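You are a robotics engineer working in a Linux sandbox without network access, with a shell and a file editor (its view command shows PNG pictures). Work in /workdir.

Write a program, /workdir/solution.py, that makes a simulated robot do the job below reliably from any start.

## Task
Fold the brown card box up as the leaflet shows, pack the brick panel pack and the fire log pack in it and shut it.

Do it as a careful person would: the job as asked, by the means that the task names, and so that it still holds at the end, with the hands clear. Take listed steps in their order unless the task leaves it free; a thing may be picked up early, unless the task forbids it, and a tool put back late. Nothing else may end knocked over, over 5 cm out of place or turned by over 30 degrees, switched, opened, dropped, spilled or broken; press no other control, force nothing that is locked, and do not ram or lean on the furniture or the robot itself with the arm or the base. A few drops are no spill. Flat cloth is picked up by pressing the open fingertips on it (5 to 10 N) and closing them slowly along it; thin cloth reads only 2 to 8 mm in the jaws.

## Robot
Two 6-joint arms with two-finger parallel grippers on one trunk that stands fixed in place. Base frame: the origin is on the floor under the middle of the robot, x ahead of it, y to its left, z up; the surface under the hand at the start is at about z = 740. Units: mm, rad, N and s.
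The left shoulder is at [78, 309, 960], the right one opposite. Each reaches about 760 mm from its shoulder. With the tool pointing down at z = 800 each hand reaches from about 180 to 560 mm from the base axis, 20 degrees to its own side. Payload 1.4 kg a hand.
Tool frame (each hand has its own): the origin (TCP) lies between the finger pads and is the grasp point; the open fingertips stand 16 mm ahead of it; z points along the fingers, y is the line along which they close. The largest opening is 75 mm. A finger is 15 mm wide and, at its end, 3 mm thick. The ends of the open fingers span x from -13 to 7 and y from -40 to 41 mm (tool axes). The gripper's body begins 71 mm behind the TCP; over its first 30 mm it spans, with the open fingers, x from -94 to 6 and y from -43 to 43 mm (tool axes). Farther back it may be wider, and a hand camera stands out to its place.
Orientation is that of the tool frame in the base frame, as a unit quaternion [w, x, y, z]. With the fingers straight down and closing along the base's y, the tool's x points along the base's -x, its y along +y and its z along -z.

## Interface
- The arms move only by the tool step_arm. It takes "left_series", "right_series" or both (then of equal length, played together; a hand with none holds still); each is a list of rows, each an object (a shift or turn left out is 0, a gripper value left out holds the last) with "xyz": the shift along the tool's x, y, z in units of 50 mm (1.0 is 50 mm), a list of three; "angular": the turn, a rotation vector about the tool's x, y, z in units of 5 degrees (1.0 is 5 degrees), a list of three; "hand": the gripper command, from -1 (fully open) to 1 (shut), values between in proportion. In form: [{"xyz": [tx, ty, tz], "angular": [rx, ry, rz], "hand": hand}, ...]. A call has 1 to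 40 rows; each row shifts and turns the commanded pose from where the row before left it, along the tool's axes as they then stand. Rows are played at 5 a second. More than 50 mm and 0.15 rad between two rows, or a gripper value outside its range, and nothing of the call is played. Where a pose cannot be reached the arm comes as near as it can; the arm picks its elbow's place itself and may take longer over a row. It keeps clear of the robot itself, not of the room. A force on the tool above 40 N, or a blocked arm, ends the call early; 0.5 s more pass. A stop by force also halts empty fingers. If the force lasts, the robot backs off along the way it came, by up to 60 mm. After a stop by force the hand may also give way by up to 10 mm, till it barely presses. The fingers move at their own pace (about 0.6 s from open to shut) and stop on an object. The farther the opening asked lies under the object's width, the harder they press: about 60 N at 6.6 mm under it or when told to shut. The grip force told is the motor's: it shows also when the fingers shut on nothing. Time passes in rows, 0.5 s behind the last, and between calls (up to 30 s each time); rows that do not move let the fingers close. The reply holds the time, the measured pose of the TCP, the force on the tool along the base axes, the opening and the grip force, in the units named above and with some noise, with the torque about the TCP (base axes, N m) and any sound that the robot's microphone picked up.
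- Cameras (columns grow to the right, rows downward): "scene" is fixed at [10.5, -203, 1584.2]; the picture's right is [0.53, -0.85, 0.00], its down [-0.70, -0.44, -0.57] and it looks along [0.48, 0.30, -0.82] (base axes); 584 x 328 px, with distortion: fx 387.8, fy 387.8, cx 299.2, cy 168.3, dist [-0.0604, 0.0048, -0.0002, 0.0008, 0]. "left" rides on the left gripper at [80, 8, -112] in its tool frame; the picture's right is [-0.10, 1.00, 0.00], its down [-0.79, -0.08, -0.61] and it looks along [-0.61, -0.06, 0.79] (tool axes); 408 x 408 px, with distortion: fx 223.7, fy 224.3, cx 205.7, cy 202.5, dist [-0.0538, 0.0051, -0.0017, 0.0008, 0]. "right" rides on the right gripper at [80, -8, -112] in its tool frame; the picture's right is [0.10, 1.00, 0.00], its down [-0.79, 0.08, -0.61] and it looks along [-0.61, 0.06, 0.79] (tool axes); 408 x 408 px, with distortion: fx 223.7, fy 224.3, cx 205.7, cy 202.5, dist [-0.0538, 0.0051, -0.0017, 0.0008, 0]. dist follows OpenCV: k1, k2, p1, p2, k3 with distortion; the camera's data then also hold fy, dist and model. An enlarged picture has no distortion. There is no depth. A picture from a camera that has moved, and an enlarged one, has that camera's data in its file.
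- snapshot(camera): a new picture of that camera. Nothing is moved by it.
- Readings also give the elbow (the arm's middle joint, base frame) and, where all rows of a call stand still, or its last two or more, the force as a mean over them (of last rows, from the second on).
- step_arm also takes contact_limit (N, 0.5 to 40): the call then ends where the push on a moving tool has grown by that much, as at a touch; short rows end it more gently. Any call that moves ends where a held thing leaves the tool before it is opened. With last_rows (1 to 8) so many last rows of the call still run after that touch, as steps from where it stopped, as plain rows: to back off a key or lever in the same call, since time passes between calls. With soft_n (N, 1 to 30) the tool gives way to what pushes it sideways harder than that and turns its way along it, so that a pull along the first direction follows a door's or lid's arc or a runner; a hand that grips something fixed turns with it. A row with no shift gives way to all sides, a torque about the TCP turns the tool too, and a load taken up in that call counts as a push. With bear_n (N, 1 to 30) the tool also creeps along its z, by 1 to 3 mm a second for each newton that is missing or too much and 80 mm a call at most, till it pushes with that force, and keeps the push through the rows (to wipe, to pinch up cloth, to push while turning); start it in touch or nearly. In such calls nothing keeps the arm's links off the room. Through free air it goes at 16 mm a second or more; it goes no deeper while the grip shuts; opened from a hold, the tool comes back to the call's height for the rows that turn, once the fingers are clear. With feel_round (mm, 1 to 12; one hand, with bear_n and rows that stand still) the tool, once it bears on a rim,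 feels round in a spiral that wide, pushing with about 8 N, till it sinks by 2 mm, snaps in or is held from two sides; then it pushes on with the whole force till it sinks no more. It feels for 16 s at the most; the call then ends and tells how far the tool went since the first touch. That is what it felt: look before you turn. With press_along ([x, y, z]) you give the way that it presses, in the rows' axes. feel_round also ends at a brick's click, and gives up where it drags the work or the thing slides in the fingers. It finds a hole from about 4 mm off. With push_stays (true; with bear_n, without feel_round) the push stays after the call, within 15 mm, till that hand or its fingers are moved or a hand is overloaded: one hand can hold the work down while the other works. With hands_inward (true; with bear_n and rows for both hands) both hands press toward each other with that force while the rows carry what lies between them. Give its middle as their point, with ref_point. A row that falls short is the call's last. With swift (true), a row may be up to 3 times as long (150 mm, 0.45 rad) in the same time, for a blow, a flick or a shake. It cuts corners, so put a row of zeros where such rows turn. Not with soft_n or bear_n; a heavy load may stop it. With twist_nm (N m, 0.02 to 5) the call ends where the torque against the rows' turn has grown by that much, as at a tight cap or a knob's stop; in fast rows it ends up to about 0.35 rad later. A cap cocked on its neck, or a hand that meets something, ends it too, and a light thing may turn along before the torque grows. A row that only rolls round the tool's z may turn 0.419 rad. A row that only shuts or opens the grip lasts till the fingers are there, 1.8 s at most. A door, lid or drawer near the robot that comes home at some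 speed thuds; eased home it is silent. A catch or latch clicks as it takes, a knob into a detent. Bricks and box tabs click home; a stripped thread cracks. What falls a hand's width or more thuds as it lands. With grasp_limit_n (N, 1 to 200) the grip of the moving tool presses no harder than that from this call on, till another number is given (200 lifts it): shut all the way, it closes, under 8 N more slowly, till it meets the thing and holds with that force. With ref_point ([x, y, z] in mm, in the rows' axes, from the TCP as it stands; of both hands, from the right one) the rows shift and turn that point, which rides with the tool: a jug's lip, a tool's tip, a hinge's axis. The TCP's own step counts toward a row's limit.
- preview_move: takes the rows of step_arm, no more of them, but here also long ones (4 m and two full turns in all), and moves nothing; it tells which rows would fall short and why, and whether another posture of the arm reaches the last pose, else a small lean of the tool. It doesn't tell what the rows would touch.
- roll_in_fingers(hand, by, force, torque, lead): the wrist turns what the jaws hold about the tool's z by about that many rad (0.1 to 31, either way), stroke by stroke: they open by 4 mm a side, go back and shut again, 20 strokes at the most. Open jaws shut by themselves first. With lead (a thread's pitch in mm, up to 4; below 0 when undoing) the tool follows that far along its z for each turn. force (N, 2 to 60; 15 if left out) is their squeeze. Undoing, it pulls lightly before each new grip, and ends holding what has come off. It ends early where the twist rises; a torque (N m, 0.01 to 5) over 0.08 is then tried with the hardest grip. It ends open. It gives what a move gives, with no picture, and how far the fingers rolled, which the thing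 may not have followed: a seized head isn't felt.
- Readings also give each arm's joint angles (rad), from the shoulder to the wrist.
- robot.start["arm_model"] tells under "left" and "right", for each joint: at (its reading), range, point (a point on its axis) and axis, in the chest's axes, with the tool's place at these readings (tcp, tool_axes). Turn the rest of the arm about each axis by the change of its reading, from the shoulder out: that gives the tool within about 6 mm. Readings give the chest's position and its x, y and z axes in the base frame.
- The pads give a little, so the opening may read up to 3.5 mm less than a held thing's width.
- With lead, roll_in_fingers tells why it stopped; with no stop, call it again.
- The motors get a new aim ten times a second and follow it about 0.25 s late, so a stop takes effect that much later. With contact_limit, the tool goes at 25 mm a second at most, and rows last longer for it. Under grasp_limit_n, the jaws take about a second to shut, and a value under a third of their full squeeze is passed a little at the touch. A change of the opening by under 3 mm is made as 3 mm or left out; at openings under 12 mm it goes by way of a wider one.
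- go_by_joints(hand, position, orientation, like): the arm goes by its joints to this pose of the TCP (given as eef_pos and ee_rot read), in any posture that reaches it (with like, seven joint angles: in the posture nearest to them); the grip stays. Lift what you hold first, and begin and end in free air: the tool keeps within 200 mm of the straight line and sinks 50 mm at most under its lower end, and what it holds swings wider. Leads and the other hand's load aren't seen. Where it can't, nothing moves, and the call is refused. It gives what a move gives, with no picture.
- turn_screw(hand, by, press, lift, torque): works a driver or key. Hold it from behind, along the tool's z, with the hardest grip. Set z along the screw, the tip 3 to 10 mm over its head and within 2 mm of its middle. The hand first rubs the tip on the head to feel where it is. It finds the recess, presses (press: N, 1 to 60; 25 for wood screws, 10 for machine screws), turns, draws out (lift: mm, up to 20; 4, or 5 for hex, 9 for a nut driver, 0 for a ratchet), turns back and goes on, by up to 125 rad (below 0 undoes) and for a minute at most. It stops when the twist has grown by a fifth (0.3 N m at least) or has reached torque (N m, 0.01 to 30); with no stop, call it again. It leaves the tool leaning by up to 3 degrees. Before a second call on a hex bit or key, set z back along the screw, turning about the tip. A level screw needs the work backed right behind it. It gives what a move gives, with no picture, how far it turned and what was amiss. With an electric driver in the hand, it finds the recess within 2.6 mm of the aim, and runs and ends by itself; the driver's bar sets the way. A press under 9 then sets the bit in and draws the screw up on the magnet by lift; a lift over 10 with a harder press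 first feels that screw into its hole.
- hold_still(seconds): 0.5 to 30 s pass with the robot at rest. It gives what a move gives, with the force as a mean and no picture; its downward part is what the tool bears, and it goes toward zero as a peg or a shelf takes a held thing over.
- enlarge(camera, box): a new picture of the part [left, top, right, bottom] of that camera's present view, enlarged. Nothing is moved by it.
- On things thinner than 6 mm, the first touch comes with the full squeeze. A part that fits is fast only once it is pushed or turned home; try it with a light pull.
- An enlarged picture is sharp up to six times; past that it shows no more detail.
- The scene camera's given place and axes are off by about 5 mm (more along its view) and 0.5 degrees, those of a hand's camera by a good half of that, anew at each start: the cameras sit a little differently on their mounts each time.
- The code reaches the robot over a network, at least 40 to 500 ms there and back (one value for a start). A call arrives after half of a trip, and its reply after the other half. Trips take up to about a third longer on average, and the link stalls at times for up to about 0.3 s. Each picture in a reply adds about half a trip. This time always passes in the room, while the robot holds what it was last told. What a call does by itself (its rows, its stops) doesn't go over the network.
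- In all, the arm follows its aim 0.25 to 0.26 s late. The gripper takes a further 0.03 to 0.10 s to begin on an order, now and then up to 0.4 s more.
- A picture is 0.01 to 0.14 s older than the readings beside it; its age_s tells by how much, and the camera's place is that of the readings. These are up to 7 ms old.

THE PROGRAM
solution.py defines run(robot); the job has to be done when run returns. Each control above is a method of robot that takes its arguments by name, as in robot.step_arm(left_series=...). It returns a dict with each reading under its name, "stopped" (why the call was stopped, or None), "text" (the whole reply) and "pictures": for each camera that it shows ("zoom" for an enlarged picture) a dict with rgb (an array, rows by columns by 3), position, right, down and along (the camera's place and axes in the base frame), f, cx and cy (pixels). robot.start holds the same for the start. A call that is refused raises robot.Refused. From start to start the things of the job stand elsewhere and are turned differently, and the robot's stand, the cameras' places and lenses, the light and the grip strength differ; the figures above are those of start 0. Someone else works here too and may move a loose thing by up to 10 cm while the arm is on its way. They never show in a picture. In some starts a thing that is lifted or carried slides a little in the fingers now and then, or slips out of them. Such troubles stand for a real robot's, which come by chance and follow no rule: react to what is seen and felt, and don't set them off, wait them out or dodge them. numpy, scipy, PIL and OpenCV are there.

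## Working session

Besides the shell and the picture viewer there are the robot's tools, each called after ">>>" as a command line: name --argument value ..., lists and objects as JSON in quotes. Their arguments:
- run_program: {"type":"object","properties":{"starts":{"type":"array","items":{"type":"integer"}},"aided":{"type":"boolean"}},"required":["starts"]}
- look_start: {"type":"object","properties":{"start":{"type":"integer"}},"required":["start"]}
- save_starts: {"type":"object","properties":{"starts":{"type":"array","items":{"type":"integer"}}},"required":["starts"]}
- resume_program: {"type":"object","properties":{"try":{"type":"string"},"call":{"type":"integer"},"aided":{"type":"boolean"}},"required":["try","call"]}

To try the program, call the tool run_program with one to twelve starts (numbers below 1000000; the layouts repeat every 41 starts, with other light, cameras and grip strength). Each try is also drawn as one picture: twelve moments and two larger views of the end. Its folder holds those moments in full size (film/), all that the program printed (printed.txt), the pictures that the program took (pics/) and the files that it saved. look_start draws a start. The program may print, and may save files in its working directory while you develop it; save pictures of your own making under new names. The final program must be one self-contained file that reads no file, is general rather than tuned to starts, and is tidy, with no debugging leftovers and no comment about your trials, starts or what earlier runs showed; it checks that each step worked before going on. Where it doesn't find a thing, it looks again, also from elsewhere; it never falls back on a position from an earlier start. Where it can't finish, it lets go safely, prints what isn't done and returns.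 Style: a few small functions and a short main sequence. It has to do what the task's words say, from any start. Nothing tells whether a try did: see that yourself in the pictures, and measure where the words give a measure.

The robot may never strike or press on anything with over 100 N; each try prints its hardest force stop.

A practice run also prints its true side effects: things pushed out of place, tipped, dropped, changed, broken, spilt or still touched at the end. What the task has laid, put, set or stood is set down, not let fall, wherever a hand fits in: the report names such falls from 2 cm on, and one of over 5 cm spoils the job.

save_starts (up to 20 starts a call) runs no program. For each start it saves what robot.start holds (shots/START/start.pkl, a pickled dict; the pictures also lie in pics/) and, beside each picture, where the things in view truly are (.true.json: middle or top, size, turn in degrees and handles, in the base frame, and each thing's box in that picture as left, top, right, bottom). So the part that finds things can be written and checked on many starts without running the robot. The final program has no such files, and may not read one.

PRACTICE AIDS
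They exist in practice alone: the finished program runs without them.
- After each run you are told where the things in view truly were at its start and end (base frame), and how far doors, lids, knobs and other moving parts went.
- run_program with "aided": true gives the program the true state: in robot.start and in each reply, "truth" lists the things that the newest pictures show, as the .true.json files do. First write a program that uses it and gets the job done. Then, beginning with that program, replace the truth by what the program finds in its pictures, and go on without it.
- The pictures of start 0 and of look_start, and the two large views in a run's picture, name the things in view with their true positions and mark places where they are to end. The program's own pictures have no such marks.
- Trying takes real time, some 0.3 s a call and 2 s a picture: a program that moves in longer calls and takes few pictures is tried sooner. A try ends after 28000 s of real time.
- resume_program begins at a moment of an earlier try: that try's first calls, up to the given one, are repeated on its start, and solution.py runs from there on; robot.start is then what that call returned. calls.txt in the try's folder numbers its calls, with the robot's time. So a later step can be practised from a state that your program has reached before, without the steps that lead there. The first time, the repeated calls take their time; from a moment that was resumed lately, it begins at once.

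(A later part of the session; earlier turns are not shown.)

```bash
cd /workdir && cat xl.sh && cat mk.sh && cat dev/harness.py && ls runs | tail -20
```

```text
#!/bin/bash
# xl.sh run ck what "VARS"
cd /workdir; { cat dev/xlift.py; echo "WHAT='$3'; VARS=$4"; } > /tmp/xl.py; EXTRA=/tmp/xl.py ./mk.sh "" 99 $1 $2
#!/bin/bash
# mk.sh "box pack map" STOP [run-prefix checkpoint] ; EXTRA=file adds dev code
cd /workdir
CK=None
if [ -n "$3" ]; then D=$(ls -d /workdir/runs/$3 /workdir/runs/$3_* 2>/dev/null | head -1); CK="'$D/ck_$4.pkl'"; echo "$(basename $D) $(grep "checkpoint $4 " $D/log.txt)"; fi
{ cat src/*.py; echo; echo "CK=$CK; AID='$1'; STOP=${2:-99}; RETRY=${RETRY:-0}"; cat dev/harness.py $EXTRA; } > solution.py
python3 -m py_compile solution.py
import pickle, os, sys, time, copy
np.set_printoptions(suppress=True, precision=1, linewidth=220)
LOG=open('log.txt','w') if '/runs/' in os.getcwd() else sys.stdout
def log(*a): print(*a,file=LOG,flush=True)
_print=print
def print(*a,**k):
    if 'file' in k: return _print(*a,**k)
    log('!!',*a)
    if LOG is not sys.stdout: _print(*[str(x)[:150] for x in a])
LONG={'front wall':'front','wall top':'top','inner wall':'inner','back wall':'back','lid flap':'tuck','left lid wing':'left wing','right lid wing':'right wing'}
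def short(n): return ''.join(w[0] for w in n.split()).upper() if ' ' in n else n
def true_state(T):
    b=T.get('brown card box'); ang={LONG.get(n[15:],n[15:]):t['now'] for n,t in T.items() if n.startswith('brown card box ') and 'now' in t}
    return b and vec(*b['centre'][:2],(b['yaw']+90+180)%360-180),ang,{n:vec(*T[n]['centre'][:2],T[n]['yaw']) for n in PACKS if n in T}
def tru(T):
    p,ang,_=true_state(T)
    if p is None: return ''
    t=T['brown card box']['tilt']
    return f"box({p[0]:.0f},{p[1]:.0f};{p[2]:.0f}{' tilt%s'%t if t else ''}) "+' '.join(f'{short(n)}={a:.0f}' for n,a in sorted(ang.items()) if abs(a)>0.6)
class Spy:
    def __init__(s,robot): s._r=robot; s.start=robot.start; s.Refused=robot.Refused; s.n=0; s.cell=None; s.T={}; s.take(robot.start); s.calls=open('moves.txt','w') if LOG is not sys.stdout else None
    def take(s,r): s.T.update({t['name']:t for t in r.get('truth') or []})
    def __getattr__(s,name):
        def f(**kw):
            r=getattr(s._r,name)(**kw); s.n+=1; c=s.cell; s.take(r)
            ex=' | '.join(l for l in r['text'].split('\n') if not l.startswith(('left_','right_','chest','time','left joints','right joints','taken')))
            if name not in('snapshot','enlarge') and c is not None and s.calls:
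                c.last=r; fr=sys._getframe(1); names=[]
                while fr: names.append(fr.f_code.co_name); fr=fr.f_back
                names=[n for n in names[:-4] if n not in('experiment','play','run','g','follow','move','fold','fold_up')]
                o=f"#{s.n} {r['time']:.0f}s {'<'.join(names[:3])}"
                for a in c.arms:
                    if a.side+'_series' in kw:
                        p,R=a.pose(); o+=f" {a.side[0].upper()}{c.local(p)} e{(p-a.meant()[0])@c.turn} w{r[a.side+'_gripper_width']}"
                o=re.sub(r' +',' ',o).replace('[ ','[').replace(' ]',']')
                _print(o,tru(s.T),*[f"{n[0]}{s.T[n]['centre']}{s.T[n]['yaw']:.0f}/{s.T[n]['tilt']}" for n in PACKS if n in s.T and set(names)&{'park','pack'}],ex,file=s.calls,flush=True)
                if (ex or r['stopped']) and 'left the tool' not in ex: log(' ',o,ex[:200])
            return r
        return f
def freeze(c):
    d={k:v for k,v in c.__dict__.items() if k not in('robot','left','right','arms','last','sessions')}
    return d,[{k:v for k,v in a.__dict__.items() if k!='cell'} for a in c.arms]
def checkpoint(c,name):
    if FAKE(c): return
    pickle.dump((c.robot.n,freeze(c),{k:v for k,v in c.last.items() if k!='pictures'},c.robot.T),open(f'ck_{name}.pkl','wb')); log(f'== checkpoint {name} call {c.robot.n}',f"{c.last['time']:.0f}s")
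def melt(state):
    d,arms=state; c=Cell.__new__(Cell); c.__dict__.update(copy.deepcopy(d)); c.sessions=[]; c.arms=[]
    for a in arms: A=Arm.__new__(Arm); A.__dict__.update(a); A.cell=c; c.arms.append(A)
    c.left,c.right=c.arms=tuple(c.arms); c.__dict__.setdefault('near',200)
    if 'lengthwise' in d and 'places' not in d: choose_places(c)
    return c
def thaw(robot,path):
    n,state,last,T=pickle.load(open(path,'rb')); c=melt(state); c.robot=robot; c.last=last
    if robot is not None: robot.n=n; robot.T={**T,**robot.T}
    return c
FAKE=lambda c:'Fake' in type(c.robot._r).__name__
def note(c,s): log(' >',s,f"#{c.robot.n}",tru(c.robot.T))
def run(robot):
    spy=Spy(robot); c=thaw(spy,CK) if CK else Cell(spy); spy.cell=c
    try: experiment(c)
    except Exception:
        import traceback; log(traceback.format_exc()[-(120 if 'Failed: ' in traceback.format_exc()[-120:] else 700):])
        if not FAKE(c): note(c,'end'); let_go(c)
# ---- vision records
NREC=[0]
def record(c,func,views,args):
    NREC[0]+=1; vs=[dict(side=v.arm and v.arm.side,joints=v.joints,pose=v.pose,hidden=np.packbits(v.hidden),pic=v.pic) for v in views]
    pickle.dump((func,vs,args,freeze(c),c.robot.T),open(f'v{NREC[0]:03d}_{func}.pkl','wb')); return f'v{NREC[0]}'
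def load(path):
    func,vs,args,state,T=pickle.load(open(path,'rb')); c=melt(state); views=[]
    for d in vs:
        v=View.__new__(View); v.pic,v.pose,v.joints=d['pic'],d['pose'],d['joints']; v.arm=d['side'] and getattr(c,d['side'])
        h,w=v.pic['rgb'].shape[:2]; v.hidden=np.unpackbits(d['hidden'])[:h*w].reshape(h,w); v.measure(c.white,d['side'] or 'scene'); views.append(v)
    return c,views,args,T
REAL={n:globals()[n] for n in('locate_box','locate_pack','table_end','map_obstacles','solve_calibration','fit_flat')}
def box_error(c,T,names):
    p,ang,_=true_state(T)
    if p is None: return f'{c.place} '+' '.join(f'{short(n)}={c.angles[n]:.0f}' for n in names)
    return f"d{np.r_[-c.local(vec(*p[:2],TABLE))[:2],c.heading-p[2]]} "+' '.join(f'{short(n)}={c.angles[n]:.0f}/{ang.get(n,-99):.0f}' for n in names)
def rod(c): return vec(*c.robot.T['brass tie rod']['centre'][:2])
def locate_box(c,views,names=(),**kw):
    if FAKE(c):
        if not getattr(c,'found',0): c.place=true_state(c.robot.T)[0]; c.found=1
        return 1
    tag=record(c,'box',views,(list(names),kw)); r=REAL['locate_box'](c,views,names,**kw); log('   box',tag,f'{r:.2f}',box_error(c,c.robot.T,names))
    if 'box' in AID: c.place,ang,_=true_state(c.robot.T); c.angles.update(ang); return 1
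    return r
def locate_pack(c,views,name,centre,reach):
    t=true_state(c.robot.T)[2].get(name)
    if FAKE(c): c.packs.setdefault(name,t); return True
    tag=record(c,'pack',views,(name,centre,reach)); r=REAL['locate_pack'](c,views,name,centre,reach); p=c.packs.get(name)
    log('   pack',tag,name[:4],r,f'{c.seen:.2f}',p if t is None or not r else f'{t} d{np.r_[p[:2]-t[:2],(p[2]-t[2]+90)%180-90]}')
    if 'pack' in AID and t is not None: c.packs[name]=t; return np.abs(t[:2]-centre[:2]).max()<=reach
    return r
def table_end(view,P):
    c=view.arm.cell
    if FAKE(c): return vec(max(190,rod(c)[0]-330),rod(c)[1]+531)
    tag=record(c,'edge',[view],()); r=REAL['table_end'](view,P); log('   edge',tag,r); return r
def fake_obstacles(r):
    P=[block(np.arange(-25,26,5),np.arange(-25,26,5),range(5,45,10)),block((-8,0,8),(-8,0,8),range(5,190,10))]
    for x,y in ((-23,-111),(41,-109),(105,-112),(98,2),(70,-271),(-22,-433)): P.append(block(np.arange(-16,17,8)+x,np.arange(-36,37,8)+y,range(5,70,10)))
    P.append(block(np.arange(-35,130,10),np.arange(-370,-170,10),(5,15)))
    return np.vstack(P)+vec(*r,TABLE)
def map_obstacles(c,views):
    if FAKE(c): return fake_obstacles(rod(c))
    tag=record(c,'map',views,()); r=REAL['map_obstacles'](c,views); log('   map',tag,len(r),'brass tie rod' in c.robot.T and rod(c))
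    if 'map' in AID: c.edge=rod(c)[1]+531; c.middle=float(np.clip(c.edge-260,0,75)); return fake_obstacles(rod(c))
    return r
def fit_flat(c,view): return 1 if FAKE(c) else REAL['fit_flat'](c,view)
def solve_calibration(c,sessions):
    if FAKE(c): return 0
    global PLACE_SPREAD
    if 'box' in AID: PLACE_SPREAD=(0.3,0.3,0.3)
    tag=record(c,'calib',[v for v,_ in sessions[-1][1]],[(p,[(v.arm.side,v.joints,f) for v,f in l]) for p,l in sessions])
    r=REAL['solve_calibration'](c,sessions); log('   calib',tag,len(sessions[-1][1]),f'{r:.2f}',box_error(c,c.robot.T,())); return r
COUNT=[0]
def staged(f):
    def g(c,*a):
        COUNT[0]+=1
        if COUNT[0]<=getattr(c,'done',0): return
        if COUNT[0]>STOP: raise SystemError('stop')
        f(c,*a); c.done=COUNT[0]; checkpoint(c,COUNT[0])
    return g
def noted(f):
    def g(c,*a,**k):
        try: return f(c,*a,**k)
        finally: note(getattr(c,'cell',c),f.__name__+' '+' '.join(getattr(x,'side',x) for x in a if isinstance(x,(str,Arm))))
    return g
for n in('set_out','fold','pack'): globals()[n]=staged(globals()[n])
for n in('lift','fold_side','fold_wing','fold_tuck','fold_ear','lift_front','roll_front','lock_front','level_front','press_ear','raise_lid','shut_lid','drag','shift','slide_pack','put_in','calibrate','survey'): globals()[n]=noted(globals()[n])
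TRIES=[0]
_look=look
def look(c,names=()):
    _look(c,names)
    if isinstance(names,dict) and not all(c.angles[n]>=a for n,a in names.items()):
        TRIES[0]+=1
        if TRIES[0]>int(os.environ.get('RETRY',RETRY)): raise SystemError('retry')
def experiment(c):
    try:
        set_out(c); fold_up(c); fill(c); shut(c); note(c,'DONE')
    except SystemError: log('stopped')
081_start9
082_start5
083_start11
083_start12
083_start14
083_start15
083_start16
083_start4
084_start14
085_start14
086_start14
087_start14
088_start16
089_start12
090_start1
090_start18
090_start19
090_start2
090_start3
090_start6
```

```bash
cd /workdir && cat src/00_head.py src/05_model.py src/08_hand.py src/10_arm.py src/20_cell.py
```

```text
"""Fold the card box as the leaflet shows, pack the two packs and shut the lid. Units: mm, N, s; angles in degrees
unless they are joint angles or rotation vectors (rad)."""
import re

import cv2
import numpy as np
from scipy.optimize import least_squares
from scipy.spatial import cKDTree
from scipy.spatial.distance import cdist
from scipy.spatial.transform import Rotation as Rot

TABLE = 740.0
UP = np.array([0.0, 0.0, 1.0])
DOWN = np.diag([-1.0, 1.0, -1.0])       # the tool pointing straight down, its camera toward the robot
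TIP = np.array([0.0, 0.0, 16.0])        # the end of the shut fingers in the tool frame


class Failed(Exception):
    """A step did not work and could not be made good."""


def vec(*values):
    return np.array(values, float)


def unit(v):
    return v / (np.linalg.norm(v, axis=-1, keepdims=True) + 1e-12)


def rmat(v):
    return cv2.Rodrigues(np.asarray(v, float))[0]


def rvec(R):
    return Rot.from_matrix(R).as_rotvec()


def rx(angle):
    return rmat([np.radians(angle), 0, 0])


def ry(angle):
    return rmat([0, np.radians(angle), 0])


def rz(angle):
    return rmat([0, 0, np.radians(angle)])


def cosd(angle):
    return np.cos(np.radians(angle))


def sind(angle):
    return np.sin(np.radians(angle))


# ---------------------------------------------------------------- shapes

THICK = 2.8
PACKS = {'brick panel pack': (81, 48, 16), 'fire log pack': (62, 42, 17)}


def mirrored(half):
    return half + [(u, -v) for u, v in half[::-1]]


def box_panels():
    """name: (parent, a point of the crease, its axis, outline); u runs from the front wall to the lid, v to the left."""
    panels = {
        'floor': (None, (0, 0), (0, 0), mirrored([(-64, 76.5), (64, 76.5)])),
        'front': ('floor', (-64, 0), (0, 1), mirrored([(-115, 77), (-64, 77)])),
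        'top': ('front', (-115, 0), (0, 1), mirrored([(-122, 73.5), (-115, 73.5)])),
        'inner': ('top', (-122, 0), (0, 1), mirrored([(-170, 24), (-173, 26.5), (-173, 57.5), (-170, 60),
                                                       (-170, 70.5), (-122, 73.5)])),
        'back': ('floor', (64, 0), (0, -1), mirrored([(64, 76.3), (115, 76.3)])),
        'lid': ('back', (115, 0), (0, -1), mirrored([(115, 72.3), (233, 72.3)])),
        'tuck': ('lid', (233, 0), (0, -1), mirrored([(233, 66.5), (275.5, 55)]))}
    ear = [(61, 79.5), (119.4, 79.5), (119.4, 114.8), (100, 125.2), (61, 125.2)]
    wing = [(121.3, 72), (226, 72), (210, 114.3), (168, 114.3), (153, 106.2), (139.7, 97.8), (130.5, 89.8), (124.4, 81.3)]
    for s, name in ((1, 'left'), (-1, 'right')):
        panels[name + ' side'] = ('floor', (0, 76.5 * s), (s, 0), [(u, v * s) for u, v in
                                                                    [(-61, 76.5), (61, 76.5), (61, 127.3), (-61, 127.3)]])
        panels[name + ' front ear'] = (name + ' side', (-61, 0), (0, 1), [(-u, v * s) for u, v in ear])
        panels[name + ' back ear'] = (name + ' side', (61, 0), (0, -1), [(u, v * s) for u, v in ear])
        panels[name + ' wing'] = ('lid', (0, 72 * s), (s, 0), [(u, v * s) for u, v in wing])
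    return panels


PANELS = box_panels()
SLOTS = [[(-59, 23.5 * s), (-54.5, 23.5 * s), (-54.5, 60 * s), (-59, 60 * s)] for s in (1, -1)]


def panel_frames(angles):
    """name: (R, t) that takes the panel from the flat blank to its place in the box frame."""
    frames = {'floor': (np.eye(3), np.zeros(3))}
    for name, (parent, point, axis, _) in PANELS.items():
        if parent:
            (R, t), point = frames[parent], vec(*point, THICK / 2)
            turn = rmat(vec(*axis, 0) * np.radians(angles.get(name, 0)))
            frames[name] = (R @ turn, t + R @ (point - turn @ point))
    return frames


def crease(name, angles, along=0):
    """A point of the panel's crease, and the way in which the panel points when flat and when folded square."""
    parent, point, axis, _ = PANELS[name]
    R, t = panel_frames(angles)[parent]
    return R @ (vec(*point, THICK / 2) + along * np.abs(vec(*axis, 0))) + t, R @ np.cross(UP, vec(*axis, 0)), R @ UP


def project(pic, P, pose=None):
    pos, R = pose if pose is not None else cam_pose(pic)
    d = (P - pos) @ R
    z = np.maximum(d[..., 2], 1e-3)
    x, y = d[..., 0] / z, d[..., 1] / z
    if 'dist' in pic:
        k1, k2, p1, p2 = pic['dist'][:4]
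        r2 = np.minimum(x * x + y * y, 4.0)
        g = 1 + k1 * r2 + k2 * r2 * r2
        x, y = x * g + 2 * p1 * x * y + p2 * (r2 + 2 * x * x), y * g + p1 * (r2 + 2 * y * y) + 2 * p2 * x * y
    return np.stack([pic['f'] * x + pic['cx'], pic.get('fy', pic['f']) * y + pic['cy']], -1)


def cam_pose(pic):
    return np.array(pic['position']), Rot.from_matrix(np.array([pic['right'], pic['down'], pic['along']]).T).as_matrix()


def block(xs, ys, zs):
    return np.array([(x, y, z) for x in xs for y in ys for z in zs], float)


def hand_solids(opening):
    """The hand as convex pieces, in tool axes from the tip."""
    sections = [(0, -5, 3), (-26, -29, 6), (-48, -50, 15), (-65, -93, 23.5), (-82, -93, 23.5)]   # z, least x, thickness
    solids = [np.vstack([block((x, 6.5), (s * opening / 2, s * (opening / 2 + t)), (z,)) for z, x, t in pair])
              for s in (1, -1) for pair in zip(sections, sections[1:])]
    return solids + [block((-90, 7), (-44, 44), (-78, -102)), block((-93, -15), (-29, 29), (-102, -160))]


CAMERA_SOLIDS = [block((60, 108), (-30, 30), (-112, -160)), block((-20, 80), (-8, 8), (-140, -160))]


def tool(lean_x=0, lean_y=0, roll=0):
    """Tool axes: rolled from DOWN, then with the wrist leaning by so much toward x and y."""
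    return rmat(np.radians(vec(-lean_y, lean_x, 0))) @ rz(roll) @ DOWN


def crosswise(*attitude):
    """Such tool axes of the room, in the frame of the box when it lies crosswise with its lid to the left."""
    return rz(-90) @ tool(*attitude)


def foremost(R, way, y=(-3, 3)):
    """The corner of the fingers' end that lies foremost along the way, from the tip."""
    corners = block((-5, 6.5), y, (0,)) @ R.T
    return corners[np.argmax(corners @ way)]


# ---------------------------------------------------------------- arms

JOINTS = [0, 1, 3, 4, 5, 6]
STIFFNESS = vec(80, 80, 80, 10, 10, 10) * 1000          # N mm / rad
SLACK = np.radians([0.16, 0.03, 0, 0.08, 0.12, 0.12])   # half the play between a motor and its link
DEAD_BAND = np.radians([0.5, 1.3, 0.9, 0.75, 0.8, 0.6])  # first guess of how far friction keeps a joint from its aim


class Arm:
    """One arm: its kinematics, its calibration, and rows that make up for the friction in its joints."""

    def __init__(self, cell, side, start):
        self.cell, self.side, self.sign = cell, side, 1 if side == 'left' else -1
        model, chest = start['arm_model'][side], np.array(start['chest position'])
        self.rest = np.array(model['at'])[JOINTS]
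        self.limits = np.array(model['range'])[JOINTS]
        self.points = np.array(model['point'])[JOINTS] + chest
        self.axes = unit(np.array(model['axis'])[JOINTS])
        self.rest_R = Rot.from_matrix(np.array(model['tool_axes']).T).as_matrix()
        self.rest_tip = np.array(model['tcp']) + chest + self.rest_R @ TIP
        position, R = cam_pose(start['pictures'][side])
        self.mount = self.given_mount = (self.rest_R.T @ (position - self.rest_tip), self.rest_R.T @ R)
        self.offset = np.zeros(6)                       # true joint angles less the readings
        self.base = (np.zeros(3), np.eye(3))            # how the arm's foot is truly shifted and tilted
        self.lag = np.array([-DEAD_BAND, DEAD_BAND])    # aim less reading after a move backward, forward
        self.goal = self.rest.copy()                    # where the joints are meant to be (as read)
        self.aim = self.rest.copy()                     # where they are told to be
        self.way = np.zeros(6)                          # the way in which each joint last went
        self.turned = self.rest.copy()                  # where it began to go that way
        self.load = np.zeros(6)                         # how far its aim lies beyond its goal, to push
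        self.grip = 75.0

    @property
    def other(self):
        return self.cell.arms[self.sign > 0]

    def fk(self, q):
        """Tip, tool axes, and a point and the axis of each joint."""
        R, t, points, axes = np.eye(3), np.zeros(3), [], []
        for point, axis, turn in zip(self.points, self.axes, q - self.rest):
            points.append(R @ point + t)
            axes.append(R @ axis)
            Ri = rmat(axis * turn)
            t, R = t + R @ (point - Ri @ point), R @ Ri
        return R @ self.rest_tip + t, R @ self.rest_R, np.array(points), np.array(axes)

    def truly(self, q):
        """What fk gives, for the arm as it truly stands at these readings."""
        sag = vec(0, 0.007 * np.sin(q[1]), 0, 0.013 * np.sin(q[1:4].sum()) * np.sin(q[4]), 0, 0)
        tip, R, points, axes = self.fk(q + self.offset + sag)
        foot, (shift, tilt) = self.points[0], self.base
        return foot + shift + tilt @ (tip - foot), tilt @ R, foot + shift + (points - foot) @ tilt.T, axes @ tilt.T

    def ik(self, p, R, q, margin=0.06):
        """Joint readings near q that truly put the tip at (p, R), and by how many mm they miss it."""
        low, high = self.limits[:, 0] + margin, self.limits[:, 1] - margin
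        low[2] = 0.42
        for _ in range(40):
            tip, axes_now, points, axes = self.truly(q)
            error = np.r_[p - tip, 150 * cv2.Rodrigues(R @ axes_now.T)[0].ravel()]
            if np.linalg.norm(error) < 0.05:
                break
            J = np.vstack([np.cross(axes, tip - points).T, 150 * axes.T])
            step = np.linalg.solve(J.T @ J + 30 * np.eye(6), J.T @ error)
            before, q = q, np.clip(q + step * min(1, 0.5 / np.abs(step).max()), low, high)
            if np.abs(q - before).max() < 1e-4:
                break
        return q, np.linalg.norm(error)

    def motors(self):
        return np.array(self.cell.last[self.side + '_joint angles'])[JOINTS]

    def joints(self):
        return np.clip(self.turned, self.motors() - SLACK, self.motors() + SLACK)

    def pose(self):
        return self.truly(self.joints())[:2]

    def meant(self):
        return self.truly(self.goal)[:2]

    def camera(self, q):
        tip, R = self.truly(q)[:2]
        return tip + R @ self.mount[0], R @ self.mount[1]

    def line(self, poses, pace, tolerance=3):
        """Joint goals along straight lines through the poses, pace mm apart."""
        (p0, R0), q, goals = self.meant(), self.goal, []
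        for p, R in poses:
            R = R0 if R is None else R
            turn = rvec(R0.T @ R)
            n = int(max(1, np.ceil(np.linalg.norm(p - p0) / pace), np.ceil(np.linalg.norm(turn) / min(0.1, pace / 150))))
            for s in np.arange(1, n + 1) / n:
                q, miss = self.ik(p0 + (p - p0) * s, R0 @ rmat(turn * s), q)
                if miss > tolerance:
                    raise Failed(f'the {self.side} arm cannot reach {np.round(p)}')
                goals.append(q)
            p0, R0 = p, R
        return goals

    def sweep(self, q, pace=35):
        """Joint goals on the straight way in joint space to q, easing out."""
        poses = [self.fk(self.goal + (q - self.goal) * s)[:2] for s in np.linspace(0, 1, 9)]
        length = max(max(np.linalg.norm(b[0] - a[0]) / pace, np.linalg.norm(rvec(a[1].T @ b[1])) / 0.1)
                     for a, b in zip(poses, poses[1:])) * 8
        shares = np.arange(1, int(length) + 2) / (int(length) + 1)
        shares = np.r_[shares[:-1], 1 - shares[0] / 3, 1]
        return [self.goal + (q - self.goal) * s for s in shares]

    def command(self, aim, grip):
        """The rows of step_arm that take the commanded pose to these joint angles."""
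        start, (p0, R0), (p1, R1) = self.aim, self.fk(self.aim)[:2], self.fk(aim)[:2]
        count, rows = 1 + int(max(np.linalg.norm(p1 - p0) / 46, np.linalg.norm(rvec(R0.T @ R1)) / 0.14)), []
        for share in np.arange(1, count + 1) / count:
            p1, R1 = self.fk(start + (aim - start) * share)[:2]
            rows.append({'xyz': list(R0.T @ (p1 - R1 @ TIP - p0 + R0 @ TIP) / 50), 'angular': list(np.degrees(rvec(R0.T @ R1)) / 5)})
            p0, R0 = p1, R1
        self.aim = aim
        if grip is not None:
            rows[0]['hand'] = 1 - grip / 37.5
        return rows

    def give(self, q, push):
        """How far the joints' aim has to lie beyond q for the tip to push with that force."""
        tip, _, points, axes = self.truly(q)
        return np.cross(axes, tip - points) @ push / STIFFNESS

    def rows(self, goals, push=None):
        """Rows that take the joints through the goals, led by the friction's lag, pushing with the force `push`."""
        rows = []
        for q in goals:
            load = np.zeros(6) if push is None else self.give(q, push)
            step, strain = q - self.goal, load - self.load
            way = np.where(np.abs(step) > 4e-4, np.sign(step), np.where(np.abs(strain) > 2e-3, np.sign(strain), self.way))
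            self.turned, self.way, self.load = np.where(way != self.way, self.goal, self.turned), way, load
            lead = load + self.lag.mean(0) + way * (self.lag[1] - self.lag[0]) / 2
            rows.append([np.clip(q + lead, self.limits[:, 0] + 0.02, self.limits[:, 1] - 0.02), None])
            self.goal = q
        return rows

    def run(self, goals, push=None, grip=None, rest=1):
        self.cell.play({self: self.with_grip(self.rows(goals, push), grip)}, rest)

    def clasp(self, force):
        """Shut the fingers with that force; tells the opening."""
        self.cell.play({self: self.with_grip([], 0)}, rest=7, grasp_limit_n=force)
        return self.cell.last[self.side + '_gripper_width']

    def with_grip(self, rows, grip=None):
        if grip is not None:
            rows = rows or [[self.aim, None]]
            rows[0][1] = self.grip = float(np.clip(grip, 0, 75))
        return rows

    def start_afresh(self):
        """In free air: make the commanded pose the measured one, since after a stop it is not known for sure."""
        last, here = self.cell.last, self.motors()
        self.cell.last = self.cell.robot.go_by_joints(hand=self.side, position=last[self.side + '_eef_pos'],
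                                                      orientation=last[self.side + '_ee_rot'], like=last[self.side + '_joint angles'])
        self.aim, self.goal = here, self.motors()

    def learn(self):
        """After a move through free air: note how far each joint lags its aim."""
        lag = self.aim - self.joints()
        for j in np.flatnonzero(self.way):
            k = int(self.way[j] > 0)
            guess = self.way[j] * DEAD_BAND[j]
            self.lag[k, j] += 0.7 * (np.clip(lag[j], guess - 0.02, guess + 0.02) - self.lag[k, j])

    def settle(self, tolerance=1.2, tries=4):
        """In free air: nudge the joints till the tip is where it is meant to be."""
        goal = self.goal
        for _ in range(tries):
            self.learn()
            if np.linalg.norm(self.pose()[0] - self.meant()[0]) < tolerance:
                break
            now = self.joints()
            self.goal = np.where(np.abs(goal - now) > 0.0015, now, goal)
            self.run([goal], rest=2)

    def move(self, *poses, pace=12, push=None, grip=None, settle=False):
        self.run(self.line(poses, pace), push, grip)
        if settle:
            self.settle()

    def travel(self, p, R, grip=None, settle=True):
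        q, miss = min((self.ik(p, R, seed) for seed in (self.goal, self.rest)), key=lambda found: max(found[1], 0.5))
        if miss > 3:
            raise Failed(f'the {self.side} arm cannot reach {np.round(p)}')
        self.run(self.sweep(q), grip=grip, rest=2)
        if settle:
            self.settle()

    def reaches(self, poses):
        q = self.rest
        for p, R in poses:
            q, miss = self.ik(p, R, q, margin=0.16)
            if miss > 0.5:
                return False
        return True

    def rows_through(self, steps, pace):
        """Rows through the steps (position, axes, force[, opening]) of the box frame."""
        cell, rows = self.cell, []
        for p, R, push, *grip in steps:
            goals = self.line([(cell.at(*p), None if R is None else cell.turn @ R)], pace)
            rows += self.with_grip(self.rows(goals, cell.turn @ push), *grip)
        return rows

    def follow(self, steps, pace=12, rest=1):
        self.cell.play({self: self.rows_through(steps, pace)}, rest)

    def insist(self, way, force, most):
        """Push harder along the way till the tip is where it is meant to be; tells how far short it stays."""
        (tip, _, points, axes), way = self.truly(self.goal), self.cell.turn @ way
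        give = np.sum((np.cross(axes, tip - points) @ way) ** 2 / STIFFNESS)
        while (short := (tip - self.pose()[0]) @ way) > 1.5 and force < most:
            force = min(most, force + max(0.5, short / give))
            self.run([self.goal], push=way * force, rest=2)
        return short



class Cell:
    """The robot with both arms, its last readings, and what is known of the things on the table."""

    def __init__(self, robot):
        self.robot, self.last = robot, robot.start
        self.left, self.right = Arm(self, 'left', robot.start), Arm(self, 'right', robot.start)
        self.arms = (self.left, self.right)
        self.origin, self.turn = vec(450, 0, TABLE), np.eye(3)   # the box frame, till the box is found
        self.angles = dict.fromkeys(PANELS, 0.0)
        self.packs = {}                                          # name: [x, y, heading]
        self.obstacles = np.zeros((0, 3))
        self.near, self.edge = 0.0, 500.0                        # x of the table's near edge, y of its left one
        self.places = {}                                         # where the box is to lie for each part of the work
        self.middle = 0.0                                        # y of the place where the box is folded
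        self.white = {}                                          # camera: the colour of the table
        self.sessions = []                                       # the calibration's looks at the blank
        self.clicks = 0

    def play(self, series, rest=1, **options):
        """Play each arm's [aim, opening] together. What slides out between the fingers is no reason to stop."""
        count = max(map(len, series.values())) + rest
        series = {arm: rows + [[rows[-1][0], None]] * (count - len(rows)) for arm, rows in series.items()}
        done = 0
        while done < count:
            calls, ends, aims = {arm.side + '_series': [] for arm in series}, [], [arm.aim for arm in series]
            while done + len(ends) < count and max(ends, default=0) < 36:
                parts = [arm.command(*rows[done + len(ends)]) for arm, rows in series.items()]
                for rows, part in zip(calls.values(), parts):
                    rows += part + [{'xyz': [0, 0, 0]}] * (max(map(len, parts)) - len(part))
                ends.append(len(rows))
            try:
                self.last = self.robot.step_arm(**calls, **options)
            except self.robot.Refused as refusal:
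                for arm, aim in zip(series, aims):
                    arm.aim = aim
                raise Failed(f'a move was refused: {refusal}')
            self.clicks += self.last['text'].count('click')
            stop = self.last['stopped']
            if stop or 'out of reach' in self.last['text']:
                row = re.search(r'row (\d+)', stop or self.last['text'])
                done += sum(end < int(row.group(1)) for end in ends) if row else len(ends) - 1
                series = {arm: series.get(arm, [[arm.aim, None]] * count) for arm in self.arms}
                for arm, rows in series.items():                 # a stop leaves both arms aiming where they stand
                    arm.aim = arm.motors() if stop else rows[min(done, count - 1)][0]
                if not stop or 'left the tool' not in stop:
                    raise Failed('a move was stopped: ' + (stop or 'out of reach'))
            else:
                done += len(ends)

    def wait(self, seconds):
        self.last = self.robot.hold_still(seconds=seconds)

    def at(self, *p):
        return self.origin + self.turn @ vec(*p)

    def local(self, p):
        return (p - self.origin) @ self.turn

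    @property
    def heading(self):
        return np.degrees(np.arctan2(self.turn[1, 0], self.turn[0, 0]))

    @property
    def place(self):
        return vec(*self.origin[:2], self.heading)

    @place.setter
    def place(self, place):
        self.origin, self.turn = vec(*place[:2], TABLE), rz(place[2])
```

```bash
cd /workdir && cat src/25_sight.py src/28_moves.py src/90_main.py; cat dev/xlift.py
```

```text
# ---------------------------------------------------------------- seeing

def sample(image, xy, interpolation=cv2.INTER_LINEAR):
    xy = xy.astype(np.float32)
    return cv2.remap(image, xy[..., 0], xy[..., 1], interpolation)


def ramp(value, low, high):
    return np.clip((value - low) / (high - low), 0, 1)


class View:
    """A new picture, the place of its camera, and its colours against those of the table."""

    def __init__(self, cell, arm=None):
        camera = arm.side if arm else 'scene'
        self.pic = cell.robot.snapshot(camera=camera)['pictures'][camera]
        self.arm, self.joints = arm, arm and arm.joints()
        self.pose = arm.camera(self.joints) if arm else cam_pose(self.pic)
        self.hidden = np.zeros(self.pic['rgb'].shape[:2], np.uint8)
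        for solid in hand_solids(arm.grip) if arm else []:
            outline = project(self.pic, np.c_[solid[:, :2], np.maximum(solid[:, 2], -125)], arm.mount)
            cv2.fillConvexPoly(self.hidden, cv2.convexHull(outline.clip(-999, 999).astype(np.int32)), 1)
        self.hidden = cv2.dilate(self.hidden, np.ones((15, 15)))
        self.measure(cell.white, camera)

    def measure(self, whites, camera):
        tone = np.log(cv2.GaussianBlur(self.pic['rgb'].astype(np.float32), (0, 0), 0.7) + 8)
        if camera not in whites:
            grey = tone[(np.ptp(tone, axis=-1) < 0.3) & (self.hidden == 0)]
            whites[camera] = np.median(grey[grey.sum(1) > np.percentile(grey.sum(1), 60)], 0)
        r, g, b = np.moveaxis(tone - whites[camera], -1, 0)
        self.warm, self.red, self.light = r - b, r - g, (r + g + b) / 3

    def likeness(self, thing):
        """For each pixel, up to 1 where it has the thing's colour; for card, down to -1 where it is grey."""
        if thing == 'brick panel pack':
            return ramp(self.red, 0.12, 0.25) * ramp(2 * self.red - self.warm, 0.04, 0.17)
        if thing == 'fire log pack':
            return ramp(-self.red, 0.03, 0.13) * ramp(-self.light, 0.2, 0.5)
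        grey = (1 - ramp(np.abs(self.warm), 0.08, 0.34)) * (1 - ramp(np.abs(self.red), 0.08, 0.2))
        card = ramp(self.warm, 0.08, 0.34) * ramp(self.warm - 2 * self.red, -0.12, -0.02)
        return (card - grey) * ramp(self.light, -1.4, -1.1)

    def values(self, image, points):
        """What the image holds where these points are seen; 0 where they are out of sight."""
        ahead = (points - self.pose[0]) @ self.pose[1]
        xy = project(self.pic, points, self.pose)
        xy[ahead[..., 2] < 0.6 * np.linalg.norm(ahead[..., :2], axis=-1)] = -9
        return sample((image * (self.hidden == 0)).astype(np.float32), xy)


def grid(centre, half, step):
    """Points on the table in a square round the centre; rows run along y."""
    ticks = np.arange(-(half // step), half // step + 1) * step
    x, y = np.meshgrid(centre[0] + ticks, centre[1] + ticks)
    return np.stack([x, y, np.full_like(x, TABLE, float)], -1)


class Chart:
    """A view's likeness to a thing, spread out on the table's plane."""

    def __init__(self, view, thing, centre, half, step):
        points = grid(centre, half, step)
        self.weight, self.corner, self.step = view.values(view.likeness(thing), points), points[0, 0, :2], step
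        self.eye, self.labelled = view.pose[0], thing in PACKS
        self.visible = view.values(np.ones_like(view.light), points)

    def silhouette(self, faces):
        """1 where the faces are seen; a pack's last face is its white label, and counts -1."""
        mask = np.zeros(self.weight.shape, np.float32)
        for face in faces:
            value = -1 if self.labelled and face is faces[-1] else 1
            flat = self.eye[:2] + (face - self.eye)[:, :2] * (self.eye[2] - TABLE) / np.maximum(self.eye[2] - face[:, 2:], 20)
            cv2.fillPoly(mask, [np.round((flat - self.corner) / self.step * 16).astype(np.int32)], value, shift=4)
        return mask

    def match(self, faces):
        """The area of the thing's colour, less that of other colours, in the silhouette of these faces."""
        return float(np.vdot(self.weight, self.silhouette(faces))) * self.step ** 2

    def share(self, faces):
        """The same, as a share of what can be seen of these faces."""
        within = self.silhouette(faces) > 0
        return self.match(faces) / self.step ** 2 / max(self.visible[within].sum(), 0.55 * within.sum(), 1)


def placed(faces, place):
    turn = rz(place[2]).T
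    return [face @ turn + vec(*place[:2], TABLE) for face in faces]


def search(views, thing, faces, centre, reach, headings, step=4):
    """The place [x, y, heading] within reach of the centre where the faces cover most of the thing's colour."""
    half = reach + 1.5 * np.abs(np.vstack(faces)).max()
    charts, points = [Chart(view, thing, centre, half, step) for view in views], grid(centre, half, step)[..., :2]
    near, found = np.abs(points - centre[:2]).max(-1) <= reach, []
    for heading in headings:
        there = placed(faces, (*centre[:2], heading))
        match = sum(cv2.filter2D(chart.weight, -1, chart.silhouette(there), borderType=cv2.BORDER_CONSTANT)
                    for chart in charts)[near]
        found.append((match.max(), *points[near][match.argmax()], heading))
    return vec(*max(found)[1:])


def climb(score, x, steps):
    """Pattern search from x for the highest score, with ever finer steps."""
    best = score(x)
    for scale in (1, 0.5, 0.25, 0.125):
        for _ in range(12):
            before = best
            for step in np.diag(steps) * scale:
                best, x = max([(best, x), (score(x + step), x + step), (score(x - step), x - step)], key=lambda pair: pair[0])
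            if best == before:
                break
    return x, best


def box_faces(angles):
    frames = panel_frames(angles)
    return [np.c_[panel[3], np.full(len(panel[3]), THICK / 2)] @ frames[name][0].T + frames[name][1]
            for name, panel in PANELS.items()]


def locate_box(cell, views, names=(), reach=130, turns=range(-48, 49, 6)):
    """Find the box, and how far the named panels are folded; these keep their angles where they can't be seen.
    Tells how well the pictures bear it out, from -1 to 1."""
    names, expected = list(names), vec(*[cell.angles[name] for name in names])
    place = search(views, 'card', box_faces(cell.angles), cell.place, reach, cell.heading + np.array(turns))
    charts = [Chart(view, 'card', place, 350, 1.25) for view in views]

    def faces(x):
        return placed(box_faces({**cell.angles, **dict(zip(names, x[3:]))}), x)

    def score(x):
        there = faces(x)
        return sum(chart.match(there) for chart in charts) - 4 * np.abs(x[3:] - expected).sum() + 50 * x[3:].clip(max=0).sum()

    fits = []
    for start in (place, cell.place):
        x = np.r_[start, expected]
        for i in list(range(3, len(x))) * 2:
            x = max((np.r_[x[:i], angle, x[i + 1:]] for angle in [x[i], *range(0, 130, 8)]), key=score)
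        fits.append(climb(score, x, [4, 4, 2] + [8] * len(names)))
    x = max(fits, key=lambda fit: fit[1])[0]
    cell.place = x[:3]
    cell.angles.update(zip(names, x[3:]))
    under = np.concatenate([chart.weight[chart.silhouette(faces(x)) > 0] for chart in charts])
    return under.sum() / (np.abs(under).sum() + 0.1 * len(under) + 1)


def pack_faces(name):
    """Its top, its sides if they are coloured, and its label."""
    corners = block((-0.5, 0.5), (-0.5, 0.5), (0, 1)) * PACKS[name]
    top, *sides = (corners[list(face)] for face in ((1, 3, 7, 5), (0, 1, 3, 2), (4, 5, 7, 6), (0, 1, 5, 4), (2, 3, 7, 6)))
    return [top, top * [0.42, 1, 1]] if name == 'brick panel pack' else [top, *sides, top * [0.85, 0.78, 1]]


def locate_pack(cell, views, name, centre, reach):
    """Look for the pack within reach of the centre; tells whether it is there."""
    faces = pack_faces(name)
    place = search(views, name, faces, centre, reach, range(0, 180, 10), step=3)
    if np.abs(cell.local(vec(*place[:2], TABLE))[:2]).max() < 64:
        faces = [face + THICK * UP for face in faces]
    place = search(views, name, faces, place, 24, range(0, 180, 4), step=1.5)
    charts = [Chart(view, name, place, 100, 0.8) for view in views]
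    place, _ = climb(lambda x: sum(chart.match(placed(faces, x)) for chart in charts), place, [2, 2, 3])
    cell.seen = share = max(chart.share(placed(faces, place)) for chart in charts)
    if found := share > (0.42 if name == 'brick panel pack' else 0.2):
        cell.packs[name] = place
    return found


def table_end(view, points):
    """Of these rows of points, which lead off the table, the one on its edge; the last one if none is seen to be."""
    grey = view.values(-view.likeness('card'), points) > 0.7
    light = view.values(view.light, points)
    usable = grey[:-4] & grey[4:] & (light[:-4] > -0.4)
    drop = np.where(usable, light[:-4] - light[4:], 0).clip(-0.5, 0.5).sum(1) / np.maximum(usable.sum(1), 20)
    return points[2 + drop.argmax() if drop.max() > 0.14 else -1, 0]


def map_obstacles(cell, views):
    """Points in what stands on the table beside the box and the packs: where no view sees the bare table behind.
    Thin parts don't show, so everything is taken to be 70 mm high at least."""
    floor = grid((520, -290), 300, 5)
    bare = [cv2.erode(((view.likeness('card') < -0.6) & (view.light > -0.6) & (view.hidden == 0)).astype(np.uint8), np.ones((7, 7)))
            for view in views]
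    known = np.zeros(floor.shape[:2], np.uint8)
    for face in placed(box_faces(cell.angles), cell.place) + [placed(pack_faces(name), at)[0] for name, at in cell.packs.items()]:
        cv2.fillPoly(known, [np.round((face[:, :2] - floor[0, 0, :2]) / 5).astype(np.int32)], 1)

    def covered(height):
        return np.all([view.values(mask, floor + UP * height) < 0.5 for view, mask in zip(views, bare)], 0)

    seen = sum(view.values(np.ones_like(view.light), floor) > 0.5 for view in views) >= 2
    solid = seen & covered(10) & (cv2.dilate(known, np.ones((9, 9))) == 0)
    solid, points = cv2.morphologyEx(solid.astype(np.uint8), cv2.MORPH_OPEN, np.ones((3, 3))) > 0, []
    for height in range(5, 230, 10):
        solid &= height < 70 or covered(height)
        points.append(floor[solid] + UP * height)
    return np.vstack(points)


# ---------------------------------------------------------------- getting about

def off_stand(arm, q, opening=0):
    """How far the hand is from the robot's stand."""
    tip, R = arm.truly(q)[:2]
    corners = np.vstack(hand_solids(opening) + CAMERA_SOLIDS) @ R.T + tip
    return np.hypot(np.maximum(corners[:, 0] - 148, 0), np.maximum(corners[:, 2] - 828, 0)).min() - 26


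def room(arm, q, opening):
    """How far hand and forearm are from what stands on the table, from the table and from the robot itself."""
    tip, R, joints, _ = arm.truly(q)
    solids = hand_solids(opening) + CAMERA_SOLIDS
    low, high = (np.array([end(solid, 0) for solid in solids])[:, None] for end in (np.min, np.max))

    def gap(points):
        local = (points - tip) @ R
        return np.linalg.norm(np.maximum(np.maximum(low - local, local - high), 0), axis=-1).min(initial=999)

    corners = np.vstack(solids)
    corners = corners[corners[:, 2] < -55] @ R.T + tip
    near = arm.cell.obstacles[np.linalg.norm(arm.cell.obstacles - joints[4], axis=1) < 300]
    forearm = cdist(np.linspace(joints[2], joints[4], 16), near).min(initial=999) - 44
    upper_arm = gap(np.r_[np.linspace(joints[1], joints[2], 8), np.linspace(joints[1], joints[1] - 130 * UP, 5)]) - 82
    return min(gap(near), forearm, upper_arm, off_stand(arm, q, opening), corners[:, 2].min() - TABLE + 5)


def within_reach(arm, R, *points):
    """These tool axes, leaning toward the arm's foot as far as it takes to reach all the points (box frame)."""
    cell = arm.cell
    back = unit((cell.local(arm.points[0]) - points[0]) * [1, 1, 0])
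    for lean in range(0, 45, 3):
        leaning = rmat(np.cross(UP, back) * np.radians(lean)) @ R
        if arm.reaches([(cell.at(*p - 12 * back), cell.turn @ leaning) for p in points]):
            return leaning
    return R


def rise(arm, height):
    """Straight up to that height, or as nearly so as the arm can."""
    p = arm.meant()[0]
    if (left := TABLE + height - p[2]) > 1:
        arm.run(arm.line([(p + UP * min(10, left), None), (p + UP * left, None)], 20, tolerance=np.inf))


def go(arm, p, R, height, grip=0):
    """Up to that height, over, and down to the point p of the box frame."""
    cell, over = arm.cell, vec(*p[:2], height)
    rise(arm, height)
    arm.travel(cell.at(*over), cell.turn @ within_reach(arm, R, over), grip=grip, settle=False)
    arm.move((cell.at(*p), cell.turn @ R), pace=20, settle=True)


def hold(arm, u, v, R, height=75, force=20):
    """Press the shut fingers on the card, leaning as it takes to reach it and to keep off the robot's stand."""
    cell = arm.cell
    R = cell.turn @ within_reach(arm, R, vec(u, v, 0), vec(u, v, height))
    for lean in range(0, 24, 3):
        q = arm.ik(cell.at(u, v, THICK), ry(lean) @ R, arm.rest)[0]
        if off_stand(arm, q + arm.give(q, -UP * force)) > 9:
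            break
    R = cell.turn.T @ ry(lean) @ R
    p = vec(u, v, THICK - foremost(R, -UP)[2])
    go(arm, p + 7 * UP, R, height)
    arm.follow([(p, None, -UP * f) for f in (1, force / 2, force)], pace=4)


def post(arm, x, y, azimuth, lean, height=285):
    """Go high above the table, with the camera looking toward the azimuth."""
    p, leaning = vec(x, y, TABLE + height), [rz(azimuth) @ tool(-lean - more) for more in range(0, 30, 2)]
    if np.linalg.norm(arm.meant()[0] - p) < 1 and arm.grip == 75:
        return
    rise(arm, 95)
    arm.travel(p, next((R for R in leaning if arm.reaches([(p, R)])), leaning[-1]), grip=75, settle=False)


def away(arm):
    s = arm.sign
    post(arm, 310, s * (max(s * arm.cell.middle, s * arm.cell.origin[1] - 20) + 250), -25 * s, 21)


def peer(arm):
    arm.cell.wait(0.6)
    return View(arm.cell, arm)


def overview(cell, aside=0):
    """Both hands' views of the place where the box is folded."""
    for arm in sorted(cell.arms, key=lambda arm: -arm.meant()[0][2]):
        post(arm, 310, cell.middle + aside + 170 * arm.sign, -45 * arm.sign, 21)
    cell.wait(0.6)
    return [View(cell, arm) for arm in cell.arms]


def look(cell, names=()):
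    """See where the box is and how far the named panels are folded."""
    for aside in (0, 50, -50):
        if locate_box(cell, overview(cell, aside), names) > 0.6:
            return
    raise Failed('the box is not to be seen')


def let_go(cell):
    """Take the load off both hands, open them and lift them clear."""
    for arm in cell.arms:
        arm.goal = arm.joints()
        for step in (lambda: arm.run([arm.goal], rest=2),
                     lambda: arm.run([], grip=cell.last[arm.side + '_gripper_width'] + 16, rest=3),
                     lambda: rise(arm, 130), arm.start_afresh):
            try:
                step()
            except (Failed, cell.robot.Refused) as trouble:
                arm.goal = arm.joints()
                print(trouble)


def attempt(cell, action, *arguments):
    """Do the action; if it fails, let go. Tells whether it ran to its end."""
    try:
        action(*arguments)
        return True
    except Failed as trouble:
        print(trouble)
        let_go(cell)
        return False


# ---------------------------------------------------------------- the job

def fold(cell, place, least, action, *arguments):
    """Do the action with the box at that place, till a look shows the panels folded at least so far (name: angle)."""
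    for _ in range(6):
        bring(cell, cell.places[place], least)
        attempt(cell, action, cell, *arguments)
        look(cell, least)
        if all(cell.angles[name] >= angle for name, angle in least.items()):
            return
    raise Failed(f'the {" and ".join(least)} would not stay folded')


def choose_places(cell):
    """Where the box is to lie [x, y, heading] for each part of the work: on the table, within reach, clear of things."""
    x, y = max(372, cell.near + 70), min(30, cell.edge - 292)
    tall = cell.obstacles[(cell.obstacles[:, 2] > TABLE + 110) & (cell.obstacles[:, 1] > y - 300)]
    cell.places = {'sides': vec(max(390, cell.near + 105), cell.middle, 0),
                   'front': vec(np.clip(tall[:, 0].min(initial=999) - 135, 330, x), y, 90),
                   'wings': vec(max(310, cell.near + 25), np.clip(cell.edge - 242, 0, 100), 0),
                   'tuck': vec(x, y, 90), 'lid': vec(x, max(y, -70), 90)}


def set_out(cell):
    """Find everything, slide the packs aside and the blank to where both hands can work on it."""
    calibrate(cell)
    post(cell.left, 320, 260, 0, 20)
    cell.edge = table_end(peer(cell.left), grid((430, 300), 200, 2))[1]
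    views = survey(cell)
    cell.near = table_end(views[-1], grid((280, -350), 90, 2).transpose(1, 0, 2)[::-1])[0]
    cell.middle = float(np.clip(cell.edge - 260, 0, 75))
    for name in PACKS:
        find_pack(cell, name, views)
    away(cell.left)
    cell.obstacles = map_obstacles(cell, views + overview(cell))
    choose_places(cell)
    away(cell.left)
    for name, aside in zip(sorted(PACKS, key=lambda name: cell.packs[name][0] + cell.packs[name][1]), (410, 310)):
        park(cell, name, cell.places['front'][1] - aside)
    look(cell)
    bring(cell, cell.places['sides'])
    calibrate(cell)


def fold_up(cell):
    """The leaflet's steps 2 to 6."""
    left, right = cell.arms
    for arm in (right, left):
        fold(cell, 'sides', {arm.side + ' side': 60}, fold_side, arm)
    for arm, end in ((left, 'back'), (right, 'back'), (right, 'front'), (left, 'front')):
        fold(cell, 'sides', {f'{arm.side} {end} ear': 50}, fold_ear, arm, end)
    fold(cell, 'front', {'front': 10}, lift_front)
    fold(cell, 'front', {'front': 76, 'top': 60, 'inner': 70}, fold_front)
    fold(cell, 'front', {'front': 76}, level_front)
    cell.angles.update({'left side': 89, 'right side': 89, 'front': 90, 'top': 90, 'inner': 90})
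    for arm in (right, left):
        fold(cell, 'wings', {arm.side + ' back ear': 80}, press_ear, arm)
    for arm in (right, left):
        fold(cell, 'wings', {arm.side + ' wing': 72}, fold_wing, arm)
    fold(cell, 'tuck', {'tuck': 40}, fold_tuck)


def fill(cell):
    for name in sorted(PACKS, key=lambda name: -cell.packs[name][1]):
        pack(cell, name, 27 if name == 'brick panel pack' else -29)


def shut(cell):
    fold(cell, 'lid', {'back': 14}, raise_lid)
    fold(cell, 'lid', {'back': 80, 'lid': 80}, shut_lid)


def run(robot):
    cell = Cell(robot)
    steps = {'setting out': set_out, 'folding the box': fold_up, 'packing': fill, 'shutting the lid': shut}
    try:
        for name, step in list(steps.items()):
            step(cell)
            del steps[name]
        print('The box is folded, packed and shut.')
    except Failed as trouble:
        let_go(cell)
        print(f'Not done: {", ".join(steps)} ({trouble}).')
def lift(arm, name, along, length, squeeze=11, force=3.8, tilt=0, enough=42):
    cell = arm.cell; V=VAR
    squeeze=V.get('sq',squeeze); force=V.get('f',force)
    hinge, out, _ = crease(name, cell.angles, along)
    ahead = np.cross(out, UP) * np.sign(np.cross(out, UP) @ cell.turn[0])
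    def radial(angle):
        return out * cosd(angle) + UP * sind(angle)
    for tilt in range(tilt, 30, 2):
        R = rmat(np.cross(UP, V.get('lean',7) * out - tilt * ahead) * np.pi / 180) @ cell.turn.T @ DOWN
        R = rmat(np.cross(ahead, out) * np.radians(min(tilt, 8))) @ R
        if arm.reaches([(cell.at(*hinge + length * radial(a) - 20 * out + 16 * ahead), cell.turn @ R) for a in (0, 60)]):
            break
    edge = vec(*hinge[:2], 0.4) + out * length - foremost(R, -UP, (20 * np.sign(R[:, 1] @ out),))
    go(arm, edge + 7 * out + 5 * UP, R, 85, grip=40)
    arm.follow([(edge + 7 * out, None, -UP * down) for down in (1, 5)], pace=3, rest=2)
    edge[2] = cell.local(arm.pose()[0])[2]; tr=[]
    def mark():
        p=cell.local(arm.pose()[0])-edge; tr.append(f"({-p@out:.0f},{p[2]:.1f})={true_state(cell.robot.T)[1].get(name,0):.0f}")
        if V.get('pic'):
            s=np.sign(R[:,1]@out); x,y=project(cell.robot.start['pictures'][arm.side] if 0 else PIC,vec(0,19*s,-1),arm.mount); h=22
            im=cell.robot.enlarge(camera=arm.side,box=[int(x-h),int(y-h),int(x+h),int(y+h)])['pictures']['zoom']['rgb']
            im=cv2.resize(np.clip(255*(im/255.)**0.6,0,255).astype(np.uint8),(264,264),interpolation=cv2.INTER_AREA); cv2.putText(im,tr[-1],(2,12),0,0.45,(255,0,0)); IMS.append(im)
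            while len(IMS)%5: IMS.append(None)
            cv2.imwrite('zoom.png',np.vstack([np.hstack([i if i is not None else im*0 for i in IMS[k:k+5]]) for k in range(0,len(IMS),5)])[...,::-1]); IMS[:]=[i for i in IMS if i is not None]
    for inward, down in V.get('pre',((4, 3), (2, 6), (squeeze, 6))):
        arm.follow([(edge, None, -out * inward - UP * down)], pace=2, rest=2); mark()
    centre, angle = cell.local(arm.pose()[0]) - length * out, 0
    for i in range(9):
        push = force * radial(angle + 90) - (squeeze if angle < 30 else min(squeeze, 8)) * radial(angle)
        n=V.get('n',1) if i==0 else V.get('m',1)
        before=-6*UP-squeeze*out if i==0 else last
        arm.follow([(edge + length * (radial(angle + V.get('step',12)*(k if i==0 else 1)) - out), None, before+(push-before)*k) for k in np.arange(1,n+1)/n], pace=50); mark(); last=push
        p = cell.local(arm.pose()[0]) - centre
        if np.hypot(p[2], p @ out) < length - 10:
            break
        before, angle = angle, max(angle, np.degrees(np.arctan2(p[2], p @ out)))
        force *= 1.15 if angle < before + 7 else 1
        if angle > enough:
            break
    p = arm.pose()[0]
    arm.run(arm.line([(p, None), (p + cell.turn @ (18 * out + 12 * UP), None)], 12, tolerance=np.inf))
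    got=true_state(cell.robot.T)[1].get(name,0)
    log('LIFT',name,V,'tilt',tilt,*tr,'->',f'{got:.0f}',tru(cell.robot.T).split()[0]); return got
def experiment(c):
    global VAR,PIC,IMS
    IMS=[]; PIC=c.robot.snapshot(camera='right')['pictures']['right']
    arm=c.right; s=-1
    if WHAT=='wing': hold(arm.other, 185, -40 * s, tool(-12, -17 * s), 85); a=('right wing',182,42.3)
    else: hold(arm.other, 0, -32 * s, tool(-12, -14 * s)); a=('right side',0,50.8)
    for VAR in VARS:
        if lift(arm,*a)>8: break
    let_go(c)
```

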